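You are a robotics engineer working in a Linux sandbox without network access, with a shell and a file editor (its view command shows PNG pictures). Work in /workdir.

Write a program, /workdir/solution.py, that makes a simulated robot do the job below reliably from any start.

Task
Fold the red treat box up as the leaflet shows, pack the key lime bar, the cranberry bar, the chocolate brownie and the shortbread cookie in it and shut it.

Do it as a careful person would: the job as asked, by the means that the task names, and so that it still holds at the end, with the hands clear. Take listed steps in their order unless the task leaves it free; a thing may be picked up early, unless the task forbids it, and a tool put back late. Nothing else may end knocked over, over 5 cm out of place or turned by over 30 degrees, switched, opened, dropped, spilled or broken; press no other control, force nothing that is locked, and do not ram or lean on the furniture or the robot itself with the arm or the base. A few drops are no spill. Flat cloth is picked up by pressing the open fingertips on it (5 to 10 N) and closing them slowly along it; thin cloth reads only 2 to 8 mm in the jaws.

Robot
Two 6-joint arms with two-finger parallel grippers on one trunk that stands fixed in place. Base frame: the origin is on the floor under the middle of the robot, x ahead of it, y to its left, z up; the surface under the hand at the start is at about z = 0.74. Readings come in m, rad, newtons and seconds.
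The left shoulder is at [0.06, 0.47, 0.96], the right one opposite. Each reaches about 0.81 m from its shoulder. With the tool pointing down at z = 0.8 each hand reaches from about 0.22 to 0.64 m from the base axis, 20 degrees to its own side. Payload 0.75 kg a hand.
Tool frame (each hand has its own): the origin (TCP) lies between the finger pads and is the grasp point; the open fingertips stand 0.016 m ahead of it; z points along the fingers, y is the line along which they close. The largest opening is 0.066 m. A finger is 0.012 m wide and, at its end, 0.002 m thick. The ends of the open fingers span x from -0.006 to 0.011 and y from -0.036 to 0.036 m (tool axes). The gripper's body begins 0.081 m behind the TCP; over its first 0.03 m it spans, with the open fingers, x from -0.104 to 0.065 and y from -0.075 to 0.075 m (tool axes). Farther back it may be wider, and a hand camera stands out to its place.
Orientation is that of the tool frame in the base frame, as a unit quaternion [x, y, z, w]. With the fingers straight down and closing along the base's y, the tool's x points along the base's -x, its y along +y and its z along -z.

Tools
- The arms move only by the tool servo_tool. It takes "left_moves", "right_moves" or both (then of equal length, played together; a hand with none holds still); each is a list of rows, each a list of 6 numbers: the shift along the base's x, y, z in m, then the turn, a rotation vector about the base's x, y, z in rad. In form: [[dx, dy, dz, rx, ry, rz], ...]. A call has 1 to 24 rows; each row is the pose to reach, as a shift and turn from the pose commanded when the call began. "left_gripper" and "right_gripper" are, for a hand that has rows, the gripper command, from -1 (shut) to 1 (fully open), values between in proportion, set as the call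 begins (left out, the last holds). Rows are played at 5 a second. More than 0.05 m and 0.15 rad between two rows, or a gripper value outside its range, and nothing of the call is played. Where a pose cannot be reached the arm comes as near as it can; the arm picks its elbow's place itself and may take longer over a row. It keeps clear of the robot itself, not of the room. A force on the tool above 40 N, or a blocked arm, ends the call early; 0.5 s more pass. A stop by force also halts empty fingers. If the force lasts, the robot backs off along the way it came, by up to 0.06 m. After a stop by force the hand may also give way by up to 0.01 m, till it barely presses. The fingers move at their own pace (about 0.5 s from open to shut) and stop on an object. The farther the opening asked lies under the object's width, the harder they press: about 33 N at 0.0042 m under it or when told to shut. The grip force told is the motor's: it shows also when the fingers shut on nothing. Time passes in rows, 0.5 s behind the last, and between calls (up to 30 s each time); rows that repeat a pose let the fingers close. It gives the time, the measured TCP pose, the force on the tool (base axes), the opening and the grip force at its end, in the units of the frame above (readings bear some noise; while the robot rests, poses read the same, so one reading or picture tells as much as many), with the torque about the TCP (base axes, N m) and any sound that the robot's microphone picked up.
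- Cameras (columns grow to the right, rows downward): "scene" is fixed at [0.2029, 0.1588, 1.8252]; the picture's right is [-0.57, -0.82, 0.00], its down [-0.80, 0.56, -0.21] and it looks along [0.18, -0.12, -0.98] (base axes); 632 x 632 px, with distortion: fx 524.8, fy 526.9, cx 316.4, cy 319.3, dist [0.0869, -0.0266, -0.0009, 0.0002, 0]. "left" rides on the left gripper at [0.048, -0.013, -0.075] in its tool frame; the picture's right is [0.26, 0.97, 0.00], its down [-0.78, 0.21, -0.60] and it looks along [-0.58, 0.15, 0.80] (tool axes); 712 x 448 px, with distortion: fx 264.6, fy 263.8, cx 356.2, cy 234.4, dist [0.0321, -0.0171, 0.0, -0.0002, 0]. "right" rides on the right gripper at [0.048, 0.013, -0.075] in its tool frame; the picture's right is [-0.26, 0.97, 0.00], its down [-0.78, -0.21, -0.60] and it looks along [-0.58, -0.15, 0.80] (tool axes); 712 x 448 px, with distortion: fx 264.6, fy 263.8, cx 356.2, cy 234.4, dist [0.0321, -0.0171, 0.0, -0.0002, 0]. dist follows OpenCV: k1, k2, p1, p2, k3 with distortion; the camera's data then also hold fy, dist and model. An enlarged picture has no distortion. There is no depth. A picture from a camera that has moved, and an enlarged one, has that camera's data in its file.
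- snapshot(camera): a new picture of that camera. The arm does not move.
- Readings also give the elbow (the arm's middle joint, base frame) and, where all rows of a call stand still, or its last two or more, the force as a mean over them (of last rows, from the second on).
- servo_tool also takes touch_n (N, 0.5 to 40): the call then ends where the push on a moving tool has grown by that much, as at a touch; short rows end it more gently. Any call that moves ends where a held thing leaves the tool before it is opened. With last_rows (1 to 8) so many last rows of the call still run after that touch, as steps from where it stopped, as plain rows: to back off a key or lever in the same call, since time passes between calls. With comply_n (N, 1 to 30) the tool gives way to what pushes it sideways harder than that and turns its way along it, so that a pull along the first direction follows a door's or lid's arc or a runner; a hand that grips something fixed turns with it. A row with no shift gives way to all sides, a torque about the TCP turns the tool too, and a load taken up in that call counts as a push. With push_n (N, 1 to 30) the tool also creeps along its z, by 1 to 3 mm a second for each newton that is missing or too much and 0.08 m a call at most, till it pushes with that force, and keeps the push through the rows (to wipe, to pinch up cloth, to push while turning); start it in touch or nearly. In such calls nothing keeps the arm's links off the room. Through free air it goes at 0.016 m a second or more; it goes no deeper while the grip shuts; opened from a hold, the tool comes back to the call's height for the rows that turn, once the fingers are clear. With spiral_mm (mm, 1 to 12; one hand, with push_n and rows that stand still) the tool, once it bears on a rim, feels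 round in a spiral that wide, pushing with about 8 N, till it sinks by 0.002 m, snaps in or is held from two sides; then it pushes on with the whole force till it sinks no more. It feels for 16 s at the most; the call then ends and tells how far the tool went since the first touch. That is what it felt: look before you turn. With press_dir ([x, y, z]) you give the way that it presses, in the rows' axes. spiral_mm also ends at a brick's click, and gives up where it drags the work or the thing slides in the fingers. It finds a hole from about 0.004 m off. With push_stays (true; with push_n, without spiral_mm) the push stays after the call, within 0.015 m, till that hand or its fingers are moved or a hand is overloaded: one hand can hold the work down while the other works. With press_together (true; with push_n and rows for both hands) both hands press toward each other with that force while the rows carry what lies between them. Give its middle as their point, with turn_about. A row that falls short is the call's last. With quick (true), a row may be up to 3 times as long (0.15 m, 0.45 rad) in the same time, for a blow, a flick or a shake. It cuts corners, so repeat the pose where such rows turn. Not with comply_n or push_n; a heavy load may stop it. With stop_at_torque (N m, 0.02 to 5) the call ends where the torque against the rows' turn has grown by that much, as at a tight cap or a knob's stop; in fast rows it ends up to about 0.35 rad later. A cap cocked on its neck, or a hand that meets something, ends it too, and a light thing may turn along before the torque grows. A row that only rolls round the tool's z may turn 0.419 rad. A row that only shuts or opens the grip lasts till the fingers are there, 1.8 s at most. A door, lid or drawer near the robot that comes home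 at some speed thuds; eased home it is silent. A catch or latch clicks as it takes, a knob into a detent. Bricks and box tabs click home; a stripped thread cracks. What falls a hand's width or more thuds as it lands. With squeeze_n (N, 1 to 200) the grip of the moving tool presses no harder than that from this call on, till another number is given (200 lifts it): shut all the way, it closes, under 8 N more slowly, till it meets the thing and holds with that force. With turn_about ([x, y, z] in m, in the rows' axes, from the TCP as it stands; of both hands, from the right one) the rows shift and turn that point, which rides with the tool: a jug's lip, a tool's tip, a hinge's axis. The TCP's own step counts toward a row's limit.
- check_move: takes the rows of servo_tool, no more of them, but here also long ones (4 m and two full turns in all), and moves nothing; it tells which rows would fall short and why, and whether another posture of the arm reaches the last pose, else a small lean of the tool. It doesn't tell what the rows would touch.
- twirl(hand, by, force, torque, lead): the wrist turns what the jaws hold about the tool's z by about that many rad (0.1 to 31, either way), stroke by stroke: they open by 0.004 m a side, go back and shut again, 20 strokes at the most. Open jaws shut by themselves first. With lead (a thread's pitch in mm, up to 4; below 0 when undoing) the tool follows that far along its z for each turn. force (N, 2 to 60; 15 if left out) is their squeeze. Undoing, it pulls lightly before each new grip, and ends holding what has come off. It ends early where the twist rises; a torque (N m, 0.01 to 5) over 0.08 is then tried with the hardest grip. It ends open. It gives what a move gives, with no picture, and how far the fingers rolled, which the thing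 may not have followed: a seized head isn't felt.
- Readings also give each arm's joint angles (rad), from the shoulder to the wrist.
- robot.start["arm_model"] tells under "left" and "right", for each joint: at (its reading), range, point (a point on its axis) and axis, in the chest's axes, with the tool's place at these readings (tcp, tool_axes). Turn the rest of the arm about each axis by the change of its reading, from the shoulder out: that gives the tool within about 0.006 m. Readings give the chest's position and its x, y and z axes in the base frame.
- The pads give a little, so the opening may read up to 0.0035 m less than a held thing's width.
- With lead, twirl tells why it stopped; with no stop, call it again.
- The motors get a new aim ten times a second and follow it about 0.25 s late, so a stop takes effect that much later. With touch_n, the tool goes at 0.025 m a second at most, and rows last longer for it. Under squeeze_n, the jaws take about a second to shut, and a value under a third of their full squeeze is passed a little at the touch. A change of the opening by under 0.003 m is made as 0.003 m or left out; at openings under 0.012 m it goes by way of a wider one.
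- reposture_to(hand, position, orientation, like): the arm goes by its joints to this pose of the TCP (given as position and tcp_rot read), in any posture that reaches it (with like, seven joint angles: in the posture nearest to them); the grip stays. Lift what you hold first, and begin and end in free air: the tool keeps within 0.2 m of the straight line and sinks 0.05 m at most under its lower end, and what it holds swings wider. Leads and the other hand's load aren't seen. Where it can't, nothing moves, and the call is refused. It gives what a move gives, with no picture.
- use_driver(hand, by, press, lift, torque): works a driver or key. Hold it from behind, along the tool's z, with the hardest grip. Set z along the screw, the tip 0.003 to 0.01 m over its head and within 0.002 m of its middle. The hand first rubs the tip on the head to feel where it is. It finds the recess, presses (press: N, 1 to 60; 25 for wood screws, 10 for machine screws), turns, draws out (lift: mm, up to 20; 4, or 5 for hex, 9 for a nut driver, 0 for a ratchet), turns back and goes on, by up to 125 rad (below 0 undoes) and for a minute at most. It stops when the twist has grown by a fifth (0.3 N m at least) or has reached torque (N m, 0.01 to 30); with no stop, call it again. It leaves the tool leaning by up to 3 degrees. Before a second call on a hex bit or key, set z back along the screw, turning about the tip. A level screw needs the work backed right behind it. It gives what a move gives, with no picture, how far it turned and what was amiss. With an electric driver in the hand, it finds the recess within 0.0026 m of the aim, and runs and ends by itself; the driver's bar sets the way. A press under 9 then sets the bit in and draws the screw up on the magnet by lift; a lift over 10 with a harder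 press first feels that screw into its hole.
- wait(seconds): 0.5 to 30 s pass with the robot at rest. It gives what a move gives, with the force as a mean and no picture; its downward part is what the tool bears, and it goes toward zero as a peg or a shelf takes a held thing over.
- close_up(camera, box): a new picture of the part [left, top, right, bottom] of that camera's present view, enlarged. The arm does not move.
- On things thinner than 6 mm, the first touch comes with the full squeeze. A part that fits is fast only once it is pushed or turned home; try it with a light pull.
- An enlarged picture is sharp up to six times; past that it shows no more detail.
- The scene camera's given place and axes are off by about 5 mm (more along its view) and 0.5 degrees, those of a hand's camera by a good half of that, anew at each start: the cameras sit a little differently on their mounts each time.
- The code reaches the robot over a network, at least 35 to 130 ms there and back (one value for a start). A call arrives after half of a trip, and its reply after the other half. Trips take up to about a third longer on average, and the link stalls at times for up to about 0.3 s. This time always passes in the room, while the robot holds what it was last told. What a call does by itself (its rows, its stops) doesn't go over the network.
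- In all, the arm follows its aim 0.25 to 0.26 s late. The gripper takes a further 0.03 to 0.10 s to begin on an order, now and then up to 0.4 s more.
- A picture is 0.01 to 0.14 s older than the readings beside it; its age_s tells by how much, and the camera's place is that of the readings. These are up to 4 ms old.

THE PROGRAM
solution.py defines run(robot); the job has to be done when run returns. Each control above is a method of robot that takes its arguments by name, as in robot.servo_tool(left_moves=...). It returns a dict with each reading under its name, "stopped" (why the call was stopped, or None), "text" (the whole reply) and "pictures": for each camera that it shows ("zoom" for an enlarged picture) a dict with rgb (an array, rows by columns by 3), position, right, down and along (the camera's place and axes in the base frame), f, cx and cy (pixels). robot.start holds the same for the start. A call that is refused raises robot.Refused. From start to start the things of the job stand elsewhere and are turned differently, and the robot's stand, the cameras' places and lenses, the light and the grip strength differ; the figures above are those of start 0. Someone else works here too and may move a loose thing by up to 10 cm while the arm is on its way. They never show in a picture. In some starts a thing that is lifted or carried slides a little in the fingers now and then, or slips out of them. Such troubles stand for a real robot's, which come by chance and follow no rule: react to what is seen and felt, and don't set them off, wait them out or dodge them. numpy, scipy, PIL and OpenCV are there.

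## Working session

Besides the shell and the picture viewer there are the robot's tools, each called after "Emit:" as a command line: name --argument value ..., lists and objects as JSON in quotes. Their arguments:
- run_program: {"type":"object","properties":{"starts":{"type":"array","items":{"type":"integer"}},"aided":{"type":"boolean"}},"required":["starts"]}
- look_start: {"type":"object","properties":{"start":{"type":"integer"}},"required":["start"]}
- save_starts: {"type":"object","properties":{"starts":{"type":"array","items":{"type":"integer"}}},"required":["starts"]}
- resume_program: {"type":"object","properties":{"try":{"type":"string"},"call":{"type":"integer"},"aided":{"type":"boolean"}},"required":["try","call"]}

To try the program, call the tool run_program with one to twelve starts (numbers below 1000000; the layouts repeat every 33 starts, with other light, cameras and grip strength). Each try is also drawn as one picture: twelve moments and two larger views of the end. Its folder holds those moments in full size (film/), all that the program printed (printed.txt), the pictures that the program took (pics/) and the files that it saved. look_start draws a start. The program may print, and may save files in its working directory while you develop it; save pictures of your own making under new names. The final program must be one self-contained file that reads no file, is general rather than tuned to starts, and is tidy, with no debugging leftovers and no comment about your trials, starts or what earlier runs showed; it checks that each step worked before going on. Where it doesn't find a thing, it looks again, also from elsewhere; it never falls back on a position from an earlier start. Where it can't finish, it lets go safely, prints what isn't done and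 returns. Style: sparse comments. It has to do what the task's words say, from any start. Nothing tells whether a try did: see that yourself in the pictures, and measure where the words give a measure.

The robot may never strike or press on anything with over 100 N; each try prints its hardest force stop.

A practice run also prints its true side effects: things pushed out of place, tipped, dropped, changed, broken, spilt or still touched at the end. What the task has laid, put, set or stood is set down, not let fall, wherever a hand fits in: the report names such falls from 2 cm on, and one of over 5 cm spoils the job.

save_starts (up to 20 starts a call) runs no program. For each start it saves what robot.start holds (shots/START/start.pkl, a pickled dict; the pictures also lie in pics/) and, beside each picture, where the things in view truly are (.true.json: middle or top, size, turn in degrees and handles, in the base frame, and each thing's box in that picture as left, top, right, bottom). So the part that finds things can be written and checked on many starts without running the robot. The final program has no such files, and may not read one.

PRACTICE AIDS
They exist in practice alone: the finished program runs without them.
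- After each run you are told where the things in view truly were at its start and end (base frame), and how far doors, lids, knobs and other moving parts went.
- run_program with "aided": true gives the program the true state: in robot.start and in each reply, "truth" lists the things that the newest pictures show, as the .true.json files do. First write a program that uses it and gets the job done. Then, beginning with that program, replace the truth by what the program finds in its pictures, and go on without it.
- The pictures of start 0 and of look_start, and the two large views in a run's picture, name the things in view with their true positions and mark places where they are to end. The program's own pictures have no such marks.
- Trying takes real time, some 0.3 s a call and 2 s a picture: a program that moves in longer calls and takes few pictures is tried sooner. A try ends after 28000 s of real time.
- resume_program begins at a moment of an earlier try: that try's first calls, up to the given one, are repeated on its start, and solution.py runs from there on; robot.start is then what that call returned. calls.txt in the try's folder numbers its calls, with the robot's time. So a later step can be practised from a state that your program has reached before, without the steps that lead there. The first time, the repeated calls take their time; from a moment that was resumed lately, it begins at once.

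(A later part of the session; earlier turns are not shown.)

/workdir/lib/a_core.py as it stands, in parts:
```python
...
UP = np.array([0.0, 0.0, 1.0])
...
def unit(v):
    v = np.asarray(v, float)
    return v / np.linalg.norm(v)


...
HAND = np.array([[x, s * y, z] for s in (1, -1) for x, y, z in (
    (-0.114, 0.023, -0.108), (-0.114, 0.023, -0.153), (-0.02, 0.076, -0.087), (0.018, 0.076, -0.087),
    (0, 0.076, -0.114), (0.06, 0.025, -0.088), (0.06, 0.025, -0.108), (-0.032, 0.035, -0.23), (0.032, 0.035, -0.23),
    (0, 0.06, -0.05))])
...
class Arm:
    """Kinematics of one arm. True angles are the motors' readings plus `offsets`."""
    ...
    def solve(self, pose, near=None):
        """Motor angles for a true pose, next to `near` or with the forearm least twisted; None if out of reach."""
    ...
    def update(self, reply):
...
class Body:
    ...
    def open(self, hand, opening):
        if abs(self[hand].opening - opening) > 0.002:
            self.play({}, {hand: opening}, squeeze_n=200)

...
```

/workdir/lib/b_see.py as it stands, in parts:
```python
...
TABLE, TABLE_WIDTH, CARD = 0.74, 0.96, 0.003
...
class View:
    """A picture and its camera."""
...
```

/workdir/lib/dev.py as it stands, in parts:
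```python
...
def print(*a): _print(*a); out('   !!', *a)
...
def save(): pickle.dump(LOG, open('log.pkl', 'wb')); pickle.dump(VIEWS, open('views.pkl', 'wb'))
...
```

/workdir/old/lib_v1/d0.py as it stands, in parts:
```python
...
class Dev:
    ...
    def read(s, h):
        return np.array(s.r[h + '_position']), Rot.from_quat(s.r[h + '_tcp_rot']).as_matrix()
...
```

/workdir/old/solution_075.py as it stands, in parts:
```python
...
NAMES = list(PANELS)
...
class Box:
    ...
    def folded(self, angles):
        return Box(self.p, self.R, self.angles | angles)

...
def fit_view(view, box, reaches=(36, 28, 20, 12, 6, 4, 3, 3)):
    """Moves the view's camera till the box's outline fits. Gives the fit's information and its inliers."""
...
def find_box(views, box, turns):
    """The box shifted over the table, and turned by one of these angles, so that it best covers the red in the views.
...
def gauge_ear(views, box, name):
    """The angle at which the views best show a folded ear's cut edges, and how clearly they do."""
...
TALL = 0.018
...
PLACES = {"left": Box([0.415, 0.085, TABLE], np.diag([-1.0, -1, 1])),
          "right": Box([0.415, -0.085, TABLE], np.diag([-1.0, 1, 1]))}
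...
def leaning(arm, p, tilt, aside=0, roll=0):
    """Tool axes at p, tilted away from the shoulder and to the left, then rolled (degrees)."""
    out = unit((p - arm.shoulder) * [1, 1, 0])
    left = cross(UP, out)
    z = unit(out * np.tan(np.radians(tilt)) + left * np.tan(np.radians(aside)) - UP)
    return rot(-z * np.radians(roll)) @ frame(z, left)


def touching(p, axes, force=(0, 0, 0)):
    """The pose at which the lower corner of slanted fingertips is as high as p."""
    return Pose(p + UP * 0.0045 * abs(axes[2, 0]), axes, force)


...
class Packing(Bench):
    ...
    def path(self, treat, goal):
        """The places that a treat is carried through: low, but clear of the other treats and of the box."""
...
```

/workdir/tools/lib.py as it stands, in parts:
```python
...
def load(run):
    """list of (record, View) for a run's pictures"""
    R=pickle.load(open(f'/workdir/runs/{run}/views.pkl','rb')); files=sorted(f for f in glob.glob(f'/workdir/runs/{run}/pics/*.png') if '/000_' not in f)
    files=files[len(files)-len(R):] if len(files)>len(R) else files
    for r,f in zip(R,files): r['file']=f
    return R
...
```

View /workdir/view/s78.png

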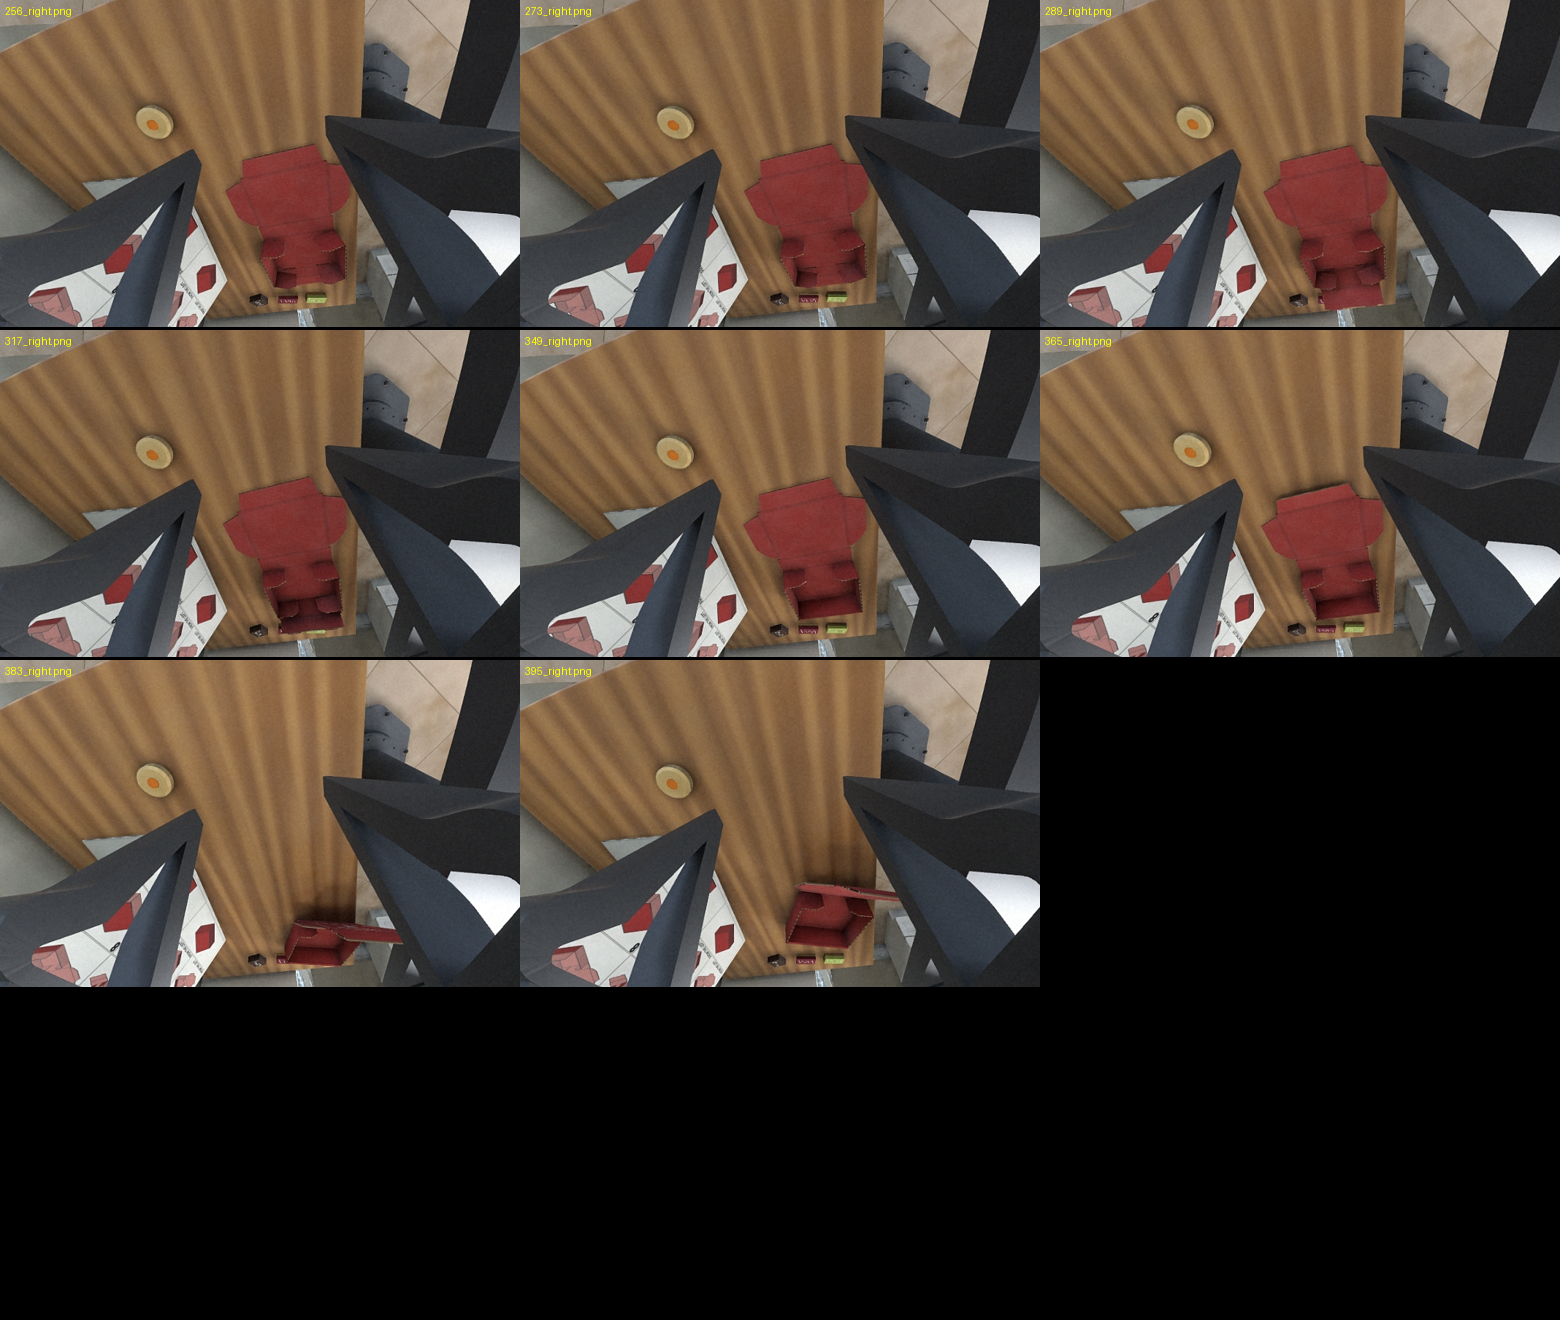

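```bash
cd /workdir && cat > /tmp/ears.py <<'EOF'
import sys,json,glob,os,numpy as np
from PIL import Image
G={}; exec(compile(open('/workdir/old/solution_075.py').read(),'s','exec'),G); globals().update({k:v for k,v in G.items() if not k.startswith('__')})
def view(f):
    d=json.load(open(f[:-3]+'json')); d=d.get('camera',d) if 'position' not in d else d
    d['rgb']=np.array(Image.open(f).convert('RGB')); return View(d)
run,ns=sys.argv[1],sys.argv[2:]
import cv2
tiles=[]
for n in ns:
    for f in glob.glob(f'/workdir/runs/{run}/pics/{int(n):03d}_*.png'):
        im=Image.open(f).convert('RGB'); a=np.array(im).astype(int); m=(a[...,0]>1.9*a[...,1])&(a[...,0]>50)
        m=cv2.morphologyEx(m.astype(np.uint8),cv2.MORPH_OPEN,np.ones((7,7))); k,l,st,c=cv2.connectedComponentsWithStats(m); i=1+np.argmax(st[1:,4]); x,y=c[i]
        tiles.append(im.crop((int(x-110),int(y-110),int(x+110),int(y+110))).resize((660,660),Image.BICUBIC).point(lambda v:min(255,int(v*1.7))))
W=Image.new('RGB',(1320,660*((len(tiles)+1)//2)))
for i,t in enumerate(tiles): W.paste(t,(i%2*660,i//2*660))
W.save('/workdir/view/s78.png')
EOF
python3 /tmp/ears.py 075_start78 364 365 382 383; sed -n 1,84p lib/a_core.py | grep -n "HAND\b" -A3; grep -n "def gauge_ear" -A28 lib/b_see.py
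cat > /tmp/reach.py <<'EOF'
import pickle,numpy as np
G={}; exec(compile(open('/workdir/old/solution_075.py').read(),'s','exec'),G); globals().update({k:v for k,v in G.items() if not k.startswith('__')})
st=pickle.load(open('/workdir/shots/12/start.pkl','rb')); a=Arm('left',st); print(a.range.round(2))
u=unit(np.array([0.74,-0.21,0]))
for roll in (0,90,-90,180):
  for tilt in (48,54,58,62,66,70):
    best=0
    for d in np.arange(0.65,0.82,0.002):
        p=a.shoulder*[1,1,0]+u*d+UP*(TABLE+TALL); P=touching(p,leaning(a,p,tilt,0,roll)); q=a.solve(P)
        if q is not None: best=d; Q=q; low=(P.p+HAND@P.R.T)[:,2].min()-TABLE
    print(roll,tilt,round(best,3),Q.round(2) if best else '',round(low,3))
EOF
python3 /tmp/reach.py; grep -n "def cloud" -A14 tools/dry2.py
```

```text
75:HAND = np.array([[x, s * y, z] for s in (1, -1) for x, y, z in (
76-    (-0.114, 0.023, -0.108), (-0.114, 0.023, -0.153), (-0.02, 0.076, -0.087), (0.018, 0.076, -0.087),
77-    (0, 0.076, -0.114), (0.06, 0.025, -0.088), (0.06, 0.025, -0.108), (-0.032, 0.035, -0.23), (0.032, 0.035, -0.23),
78-    (0, 0.06, -0.05))])
300:def gauge_ear(views, box, name):
301-    """The angle at which the views best show a folded ear's cut edges, and how clearly they do."""
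302-    side = PANELS[name][0]
303-    guesses = [box.folded({name: angle, side: box.angles[side] - lean})
304-               for angle in range(56, 130, 2) for lean in (0, 2, 4, 6)]
305-    clarity, angle = max((sum(view.seam(guess, name) for view in views), guess.angles[name]) for guess in guesses)
306-    return angle, clarity
307-
308-
309-def fit_box(views, box, creases=(), shift=0.01, turn=0.08, bend=15, reaches=(16, 10, 6, 4, 3, 3)):
310-    """The box moved on the table, and with these creases bent, so that its outline fits the views.
311-    Also gives the spread of x, y, yaw and the angles, and the number of inliers."""
312-    prior, moved = np.array([shift, shift, turn] + [bend] * len(creases), float), np.zeros(3 + len(creases))
313-    for reach in reaches:
314-        frames, rows, misfits = box.frames(), [], []
315-        for view in views:
316-            points, normals, panels, gains, misfit = view.outline_misfit(box, reach)
317-            columns = [normals[:, 0], normals[:, 1], np.cross(points - box.p, normals)[:, 2]]
318-            for name in creases:
319-                axis, pivot = frames[name][2:]
320-                columns.append(np.cross(points - pivot, normals) @ axis * np.radians(carried(name)[panels]))
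321-            found = np.isfinite(misfit)
322-            rows.append((np.array(columns) * gains).T[found])
323-            misfits.append(misfit[found])
324-        step, information, inliers = robust_step(np.vstack(rows), np.concatenate(misfits), prior, -moved,
325-                                                 max(1.0, reach / 4))
326-        moved += step
327-        box = Box(box.p + [*step[:2], 0], rot(UP * step[2]) @ box.R,
328-                  box.angles | {name: box.angles[name] + by for name, by in zip(creases, step[3:])})
[[-3.05  3.05]
 [-1.82  1.22]
 [ 0.03  3.11]
 [-3.05  3.05]
 [-1.83  2.2 ]
 [-3.05  3.05]]
0 48 0.734 [ 0.28  1.16  0.8   0.    0.34 -0.  ] 0.036
0 54 0.742 [ 0.28  1.17  0.85 -0.    0.18  0.  ] 0.025
0 58 0.744 [ 0.28  1.17  0.9   0.    0.06 -0.  ] 0.018
0 62 0.744 [ 0.28  1.16  0.96 -0.   -0.06 -0.  ] 0.01
0 66 0.744 [ 0.28  1.17  0.99 -0.   -0.18  0.  ] 0.003
0 70 0.74 [ 0.28  1.17  1.05  0.   -0.3  -0.  ] -0.004
90 48 0.734 [0.27 1.16 0.82 0.02 0.32 1.55] 0.007
90 54 0.74 [0.27 1.16 0.89 0.04 0.15 1.53] -0.001
90 58 0.742 [0.27 1.17 0.93 0.19 0.03 1.38] -0.006
90 62 0.742 [ 0.27  1.17  0.98 -0.07 -0.09  1.64] -0.012
90 66 0.74 [ 0.27  1.17  1.03 -0.03 -0.21  1.6 ] -0.016
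90 70 0.734 [ 0.27  1.17  1.09 -0.02 -0.34  1.59] -0.024
-90 48 0.734 [ 0.28  1.16  0.82 -0.02  0.32 -1.55] 0.007
-90 54 0.74 [ 0.28  1.16  0.89 -0.04  0.15 -1.53] -0.001
-90 58 0.742 [ 0.28  1.17  0.93 -0.19  0.03 -1.38] -0.006
-90 62 0.742 [ 0.28  1.17  0.98  0.07 -0.09 -1.64] -0.012
-90 66 0.74 [ 0.28  1.17  1.03  0.03 -0.21 -1.6 ] -0.016
-90 70 0.734 [ 0.28  1.17  1.09  0.02 -0.34 -1.59] -0.024
180 48 0  -0.024
180 54 0  -0.024
180 58 0  -0.024
180 62 0  -0.024
180 66 0  -0.024
180 70 0  -0.024
10:def cloud(h,w):
11-    c=-13 if h=='left' else 13
12-    body=np.vstack([grid((-16,22),(-76,76),(-98,-71)),grid((45,64),(c-12,c+12),(-92,-72),6),grid((20,50),(c-3,c+3),(-92,-84)),grid((-110,-62),(-23,23),(-137,-92)),grid((-62,-25),(-23,23),(-137,-110)),grid((-28,35),(-35,35),(-215,-98),12)])
13-    F=[]
14-    for z in np.linspace(16.5,-71,20):
15-        xl,xh=np.interp(-z,[-16.5,48,71],[0,-25,-20]),np.interp(-z,[-16.5,38,50,71],[9,22,30,22]); yi,yo=max(0,8-z)*0.087,np.interp(-z,[-16.5,35,55],[2,23,26])
16-        F+=[[x,s*(w*500+y),z] for s in (1,-1) for x in np.linspace(xl,xh,5) for y in (yi,(yi+yo)/2,yo)]
17-    return body/1000,np.array(F)/1000
18-def boxcloud(box):
19-    out=[]
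20-    for i,(R,t,_,_) in enumerate(box.frames().values()):
21-        ij=np.argwhere(LABELS[::16,::16]==i)[:,::-1]*16/4000-[0.15,0.25]; P=np.vstack([np.c_[ij,np.full(len(ij),0.0015)],EDGE_POINTS[EDGE_PANELS==i]]); out.append(P@R.T+t)
22-    return np.vstack(out)
23-class Fake:
24-    Refused=RuntimeError; start=st; w={'left':0.066,'right':0.066}; t=0; truth=[]; n=0; off=np.zeros(3)
```

View /workdir/view/s78.png

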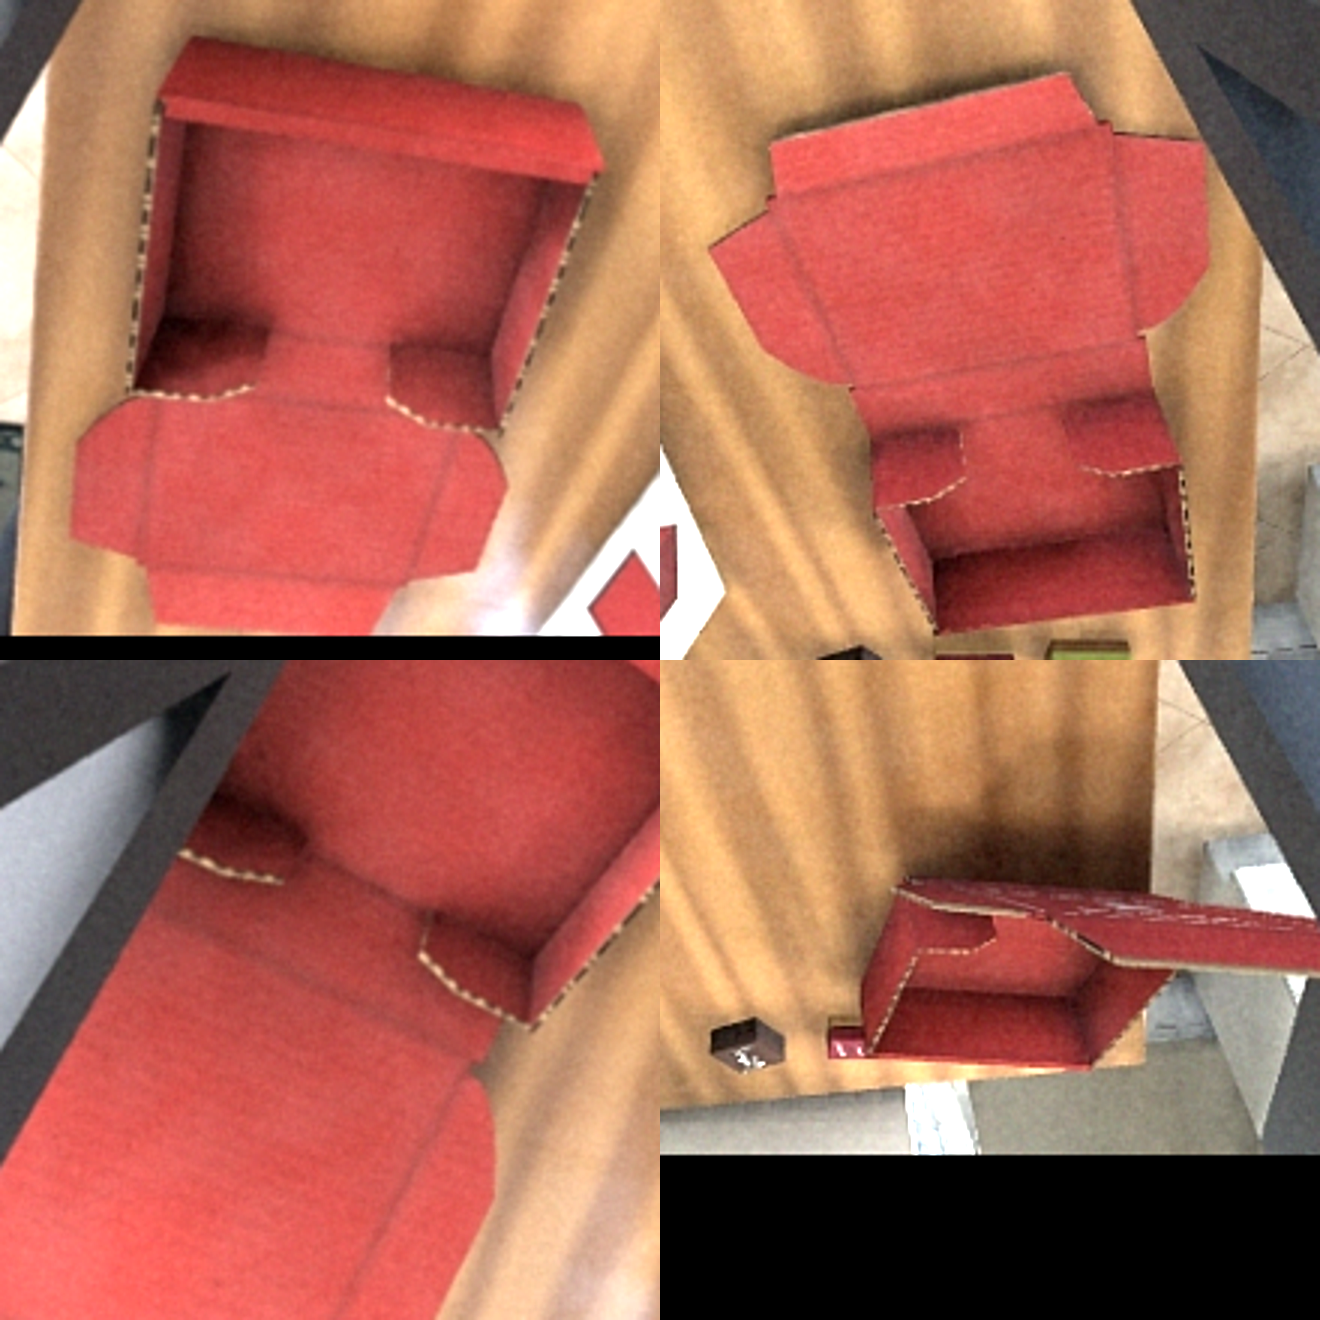

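```bash
cd /workdir && cat > /tmp/ears2.py <<'EOF'
import sys,json,glob,os,re,numpy as np
from PIL import Image
from multiprocessing import Pool
G={}; exec(compile(open('/workdir/old/solution_075.py').read(),'s','exec'),G); globals().update({k:v for k,v in G.items() if not k.startswith('__')})
def view(f):
    d=json.load(open(f[:-3]+'json')); d['rgb']=np.array(Image.open(f).convert('RGB')); return View(d)
def one(s):
    run=f'/workdir/runs/075_start{s}'; C=[l.split() for l in open(run+'/calls.txt')]; kinds=''.join({'servo_tool':'s','wait':'w','reposture_to':'r','snapshot':'p','close_up':'p'}[c[3]] for c in C)
    m=list(re.finditer(r'ws{9,}r[sr]*pp',kinds))[0]; k=kinds[:m.end()].count('p')
    P=sorted([f for f in glob.glob(run+'/pics/*.png') if not os.path.basename(f).startswith('000')],key=lambda f:int(os.path.basename(f).split('_')[0]))[k-2:k]
    A={n:90 for n in NAMES if 'front' in n or 'ear' in n.split()[-1]}|{'top':90,'inner':90,'near side':91,'far side':91}
    V=[]; box=PLACES['left'].folded(A)
    for f in P:
        v=view(f); b=find_box([v],box,range(-20,21,4))[0]
        T=box.R@b.R.T; v.p=box.p+T@(v.p-b.p); v.R=T@v.R
        fit_view(v,box,(12,8,6,4,3,3)); V.append(v)
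    return s,[os.path.basename(f) for f in P],[(n,[gauge_ear(vs,box,n)[0] for vs in (V,V[:1],V[1:])]) for n in ('near back ear','far back ear')]
with Pool(4) as p:
    for r in p.imap(one,[78,73,63,90,93,66,69,79]): print(r,flush=True)
EOF
timeout 100 python3 /tmp/ears2.py; ls runs/075_start87/pics | grep png | awk -F_ '$1>=500' | tr '\n' ' '; awk 'NR>=470 && NR<=545 {printf "%s %s %s; ", $1,$2,substr($4,1,4)}' runs/075_start87/calls.txt; grep -n "^TREATS" -A7 lib/b_treat.py; grep -n "^SIDES\|^TALL" lib/*.py
```

```text
(78, ['348_left.png', '349_right.png'], [('near back ear', [90, 88, 98]), ('far back ear', [86, 86, 94])])
(73, ['377_left.png', '378_right.png'], [('near back ear', [82, 78, 98]), ('far back ear', [84, 80, 94])])
507_left.png 508_right.png 510_left.png 512_left.png 521_left.png 522_right.png 535_left.png 536_right.png 538_left.png 543_left.png 545_left.png 555_left.png 556_right.png 558_left.png 560_left.png 564_left.png 565_right.png 571_left.png 572_right.png 575_left.png 577_left.png 581_right.png 584_right.png 588_left.png 590_left.png 594_right.png 597_right.png 601_left.png 602_right.png 604_left.png 606_left.png 610_right.png 613_right.png 617_left.png 619_left.png 624_right.png 627_right.png 631_left.png 632_right.png 634_left.png 636_left.png 640_right.png 643_right.png 647_left.png 649_left.png 653_right.png 656_right.png 660_left.png 661_right.png 663_left.png 665_left.png 670_left.png 671_right.png 673_left.png 675_left.png 681_left.png 682_right.png 684_left.png 686_left.png 690_right.png 693_right.png 697_left.png 699_left.png 703_right.png 706_right.png 710_left.png 711_right.png 470 861.1 serv; 471 863.1 repo; 472 864.4 serv; 473 865.2 serv; 474 865.9 serv; 475 866.7 serv; 476 868.6 serv; 477 870.2 serv; 478 872.1 repo; 479 873.6 serv; 480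 874.4 serv; 481 874.4 snap; 482 874.5 snap; 483 876.9 repo; 484 877.0 snap; 485 878.8 repo; 486 879.5 serv; 487 880.2 serv; 488 882.5 repo; 489 882.5 snap; 490 884.1 serv; 491 884.1 snap; 492 885.9 serv; 493 890.6 serv; 494 896.0 serv; 495 896.9 serv; 496 897.9 serv; 497 900.8 serv; 498 902.2 repo; 499 902.9 serv; 500 903.6 serv; 501 903.7 snap; 502 903.8 snap; 503 906.5 repo; 504 906.5 snap; 505 907.8 serv; 506 907.9 snap; 507 909.6 serv; 508 911.5 repo; 509 912.2 serv; 510 912.3 snap; 511 912.3 snap; 512 914.4 serv; 513 916.3 repo; 514 917.7 serv; 515 918.4 serv; 516 918.5 snap; 517 918.5 snap; 518 921.8 repo; 519 923.8 serv; 520 923.8 snap; 521 925.5 repo; 522 925.6 snap; 523 927.5 repo; 524 929.3 repo; 525 930.0 serv; 526 930.1 snap; 527 931.9 repo; 528 932.6 serv; 529 932.7 snap; 530 934.6 repo; 531 935.4 serv; 532 936.9 repo; 533 937.0 snap; 534 938.5 repo; 535 938.5 snap; 536 940.3 repo; 537 942.1 repo; 538 942.8 serv; 539 942.9 snap; 540 944.3 repo; 541 945.1 serv; 542 945.1 snap; 543 947.2 repo; 544 948.0 serv; 545 949.0 serv; 11:TREATS = {"key lime bar": (66, 40, 8, (-40, -27)), "cranberry bar": (66, 40, 8, (36, -27)),
12-          "chocolate brownie": (48, 48, 18, (-36, 43)), "shortbread cookie": (50, 50, 12, (32, 42))}
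13-TALL = 0.018
14-
15-
16-class Treat:
17-    """Place of the middle of a treat's foot, and the heading of its length (rad)."""
18-
lib/b_see.py:6:SIDES = {1: "near", -1: "far"}
lib/b_treat.py:13:TALL = 0.018
multiprocessing.pool.RemoteTraceback: 
"""
Traceback (most recent call last):
  File "/tmp/ears2.py", line 9, in one
    m=list(re.finditer(r'ws{9,}r[sr]*pp',kinds))[0]; k=kinds[:m.end()].count('p')
      ~~~~~~~~~~~~~~~~~~~~~~~~~~~~~~~~~~~~~~~~~~^^^
IndexError: list index out of range
"""

The above exception was the direct cause of the following exception:

Traceback (most recent call last):
  File "/tmp/ears2.py", line 19, in <module>
    for r in p.imap(one,[78,73,63,90,93,66,69,79]): print(r,flush=True)
             ~~~~~~^^^^^^^^^^^^^^^^^^^^^^^^^^^^^^^
IndexError: list index out of range
```

```bash
cd /workdir && python3 - <<'EOF'
from PIL import Image, ImageDraw
import glob,os
ns=[535,538,543,545,558,560,564,571,575]
W=Image.new('RGB',(3*520,3*330))
for i,n in enumerate(ns):
    f=glob.glob(f'/workdir/runs/075_start87/pics/{n}_*.png')[0]
    im=Image.open(f).convert('RGB').resize((520,327)); ImageDraw.Draw(im).text((5,5),os.path.basename(f),fill='yellow'); W.paste(im,(i%3*520,i//3*330))
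W.save('/workdir/view/s87.png')
EOF
awk 'NR>=440 && NR<=470 {printf "%s %s %s; ", $1,$2,substr($4,1,4)}' runs/075_start87/calls.txt; ls runs/075_start87/film; sed -n 16,103p lib/b_treat.py
```

```text
440 816.6 snap; 441 818.6 repo; 442 818.7 snap; 443 820.4 serv; 444 820.4 snap; 445 822.2 serv; 446 826.9 serv; 447 829.5 serv; 448 830.4 serv; 449 831.6 serv; 450 833.1 serv; 451 834.8 repo; 452 836.0 serv; 453 836.7 serv; 454 836.7 snap; 455 836.8 snap; 456 838.6 repo; 457 838.7 snap; 458 840.3 serv; 459 840.3 snap; 460 842.0 serv; 461 846.6 serv; 462 851.8 serv; 463 852.7 serv; 464 855.6 serv; 465 856.9 repo; 466 857.8 serv; 467 858.5 serv; 468 858.6 snap; 469 858.7 snap; 470 861.1 serv; 00_0s.png
01_31s.png
02_79s.png
03_116s.png
04_166s.png
05_235s.png
06_370s.png
07_508s.png
08_628s.png
09_742s.png
10_918s.png
11_1050s.png
class Treat:
    """Place of the middle of a treat's foot, and the heading of its length (rad)."""

    def __init__(self, name, p, yaw=0.0):
        self.name, self.p, self.yaw = name, np.array(p, float), yaw
        self.length, self.width, self.layer = np.array(TREATS[name][:3]) / 1000
        self.round = "cookie" in name

    def outline(self, margin=0.0):
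        if self.round:
            around = np.arange(0, 360, 15)
            return self.p[:2] + np.c_[cos(around), sin(around)] * (self.width / 2 + margin)
        corners = np.array([[1, 1], [-1, 1], [-1, -1], [1, -1]]) * (np.array([self.length, self.width]) / 2 + margin)
        return self.p[:2] + corners @ rot(UP * self.yaw)[:2, :2].T


def log_colours(rgb):
    logs = np.log(rgb + 6.0)
    return np.stack([logs[..., 0] - logs[..., 1], logs[..., 2] - logs[..., 1], logs[..., 1]], -1)


def wood_colour(view):
    colours, seen = top_view(view, TABLE, np.arange(0.3, 0.7, 0.005), np.arange(-0.42, 0.5, 0.005))
    logs = log_colours(colours[seen])
    wooden = (abs(logs[:, 0] - 0.28) < 0.15) & (abs(logs[:, 1] + 0.42) < 0.2)
    return np.median(logs[wooden], 0) if wooden.sum() > 50 else np.array([0.29, -0.4, 4.5])


def shares(colours, wood):
    """For each of the shades, how likely each pixel is to be of it."""
    logs = log_colours(colours) - wood
    fits = {name: np.exp(-0.5 * (((logs - shade) / SPREADS[name]) ** 2).sum(-1)) for name, shade in SHADES.items()}
    total = sum(fits.values()) + 0.004
    return {name: (fit / total).astype(np.float32) for name, fit in fits.items()}


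def stencil(outline, cell, span):
    """The convex hull of these points around (0, 0) as a picture."""
    mask = np.zeros((2 * span + 1,) * 2, np.uint8)
    hull = cv2.convexHull(np.round((outline[:, ::-1] / cell + span) * 16).astype(np.int32))
    return cv2.fillConvexPoly(mask, hull, 255, cv2.LINE_AA, 4).astype(np.float32) / 255


def match_treat(view, name, box, low, high, z, cell, yaws):
    """The best match for the treat with its middle between these corners, and its score (up to 1)."""
    span = int(0.065 / cell)
    xs, ys = (np.arange(a / cell - span, b / cell + span) * cell for a, b in zip(low, high))
    colours, seen = top_view(view, z + TALL, xs, ys)
    share, probe = shares(colours, wood_colour(view)), Treat(name, np.zeros(3))
    # Red away from the box is not card.
    pixels = view.project(np.stack(np.broadcast_arrays(xs[:, None], ys[None, :], z + TALL), -1)).astype(np.float32)
    on_box = cv2.remap(cv2.dilate(view.silhouette(box), np.ones((7, 7))), pixels, None, cv2.INTER_NEAREST)
    stray = share["card"] * (on_box == 0)
    share["card"], share["cranberry bar"] = share["card"] - stray, share["cranberry bar"] + stray
    blue = np.log(colours[..., 2] + 6)
    icing = cv2.morphologyEx(blue, cv2.MORPH_TOPHAT, np.ones((int(0.006 / cell) * 2 + 1,) * 2)) > 0.22
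    topping = (share["jam"] if probe.round else icing.astype(np.float32)) * seen
    body, ground = share[name] * seen, (share["wood"] + share["card"]) * seen
    votes = np.maximum(body, topping * 0.6) - ground * (1 - topping)
    middle = (np.array(low) + high) / 2
    smear = (view.p[:2] - middle) / (view.p[2] - z) * probe.layer * (cell < 0.002)
    best = (-np.inf, None)
    for probe.yaw in [0.0] if probe.round else yaws:
        core, inside, outside = (
            stencil(np.vstack([probe.outline(margin), probe.outline(margin) + smear * (margin >= 0)]), cell, span)
            for margin in (-0.016 if probe.round else -0.009, 0, 0.014))
        rim = outside - inside
        sums = [cv2.matchTemplate(image, shape / shape.sum(), cv2.TM_CCORR) for image, shape in (
            (votes, inside), (body, rim), (body, inside), (ground, rim), (topping, core))]
        scores = sums[0] - sums[1] * rim.sum() / inside.sum()
        if cell > 0.002:
            scores *= np.minimum(sums[2] * 2.5, 1) * np.minimum(sums[3] * 2, 1) * np.minimum(0.55 + sums[4] * 3, 1)
        if probe.round:
            # In shadow the cookie is as dark as the wood, but its dot of jam still shows.
            around = cv2.matchTemplate(topping, (inside - core) / (inside - core).sum(), cv2.TM_CCORR)
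            scores = np.maximum(scores, 0) * 0.6 + sums[4] - 3 * around
        i, j = np.unravel_index(scores.argmax(), scores.shape)
        if scores[i, j] > best[0]:
            best = (scores[i, j], Treat(name, [xs[i + span], ys[j + span], z], probe.yaw))
    return best[1], best[0]


def find_treat(view, name, box, near=None, reach=0.14, z=TABLE):
    """The treat in this view, within reach of a place or anywhere on the table, and how sure that is (0 to 1)."""
    low, high = ((0.22, -0.58), (0.86, 0.62)) if near is None else (near[:2] - reach, near[:2] + reach)
    treat, score = match_treat(view, name, box, low, high, z, 0.003, np.radians(np.arange(0, 180, 15)))
    yaws = treat.yaw + np.radians(np.arange(-24, 25, 3))
    return match_treat(view, name, box, treat.p[:2] - 0.016, treat.p[:2] + 0.016, z, 0.001, yaws)[0], score
```

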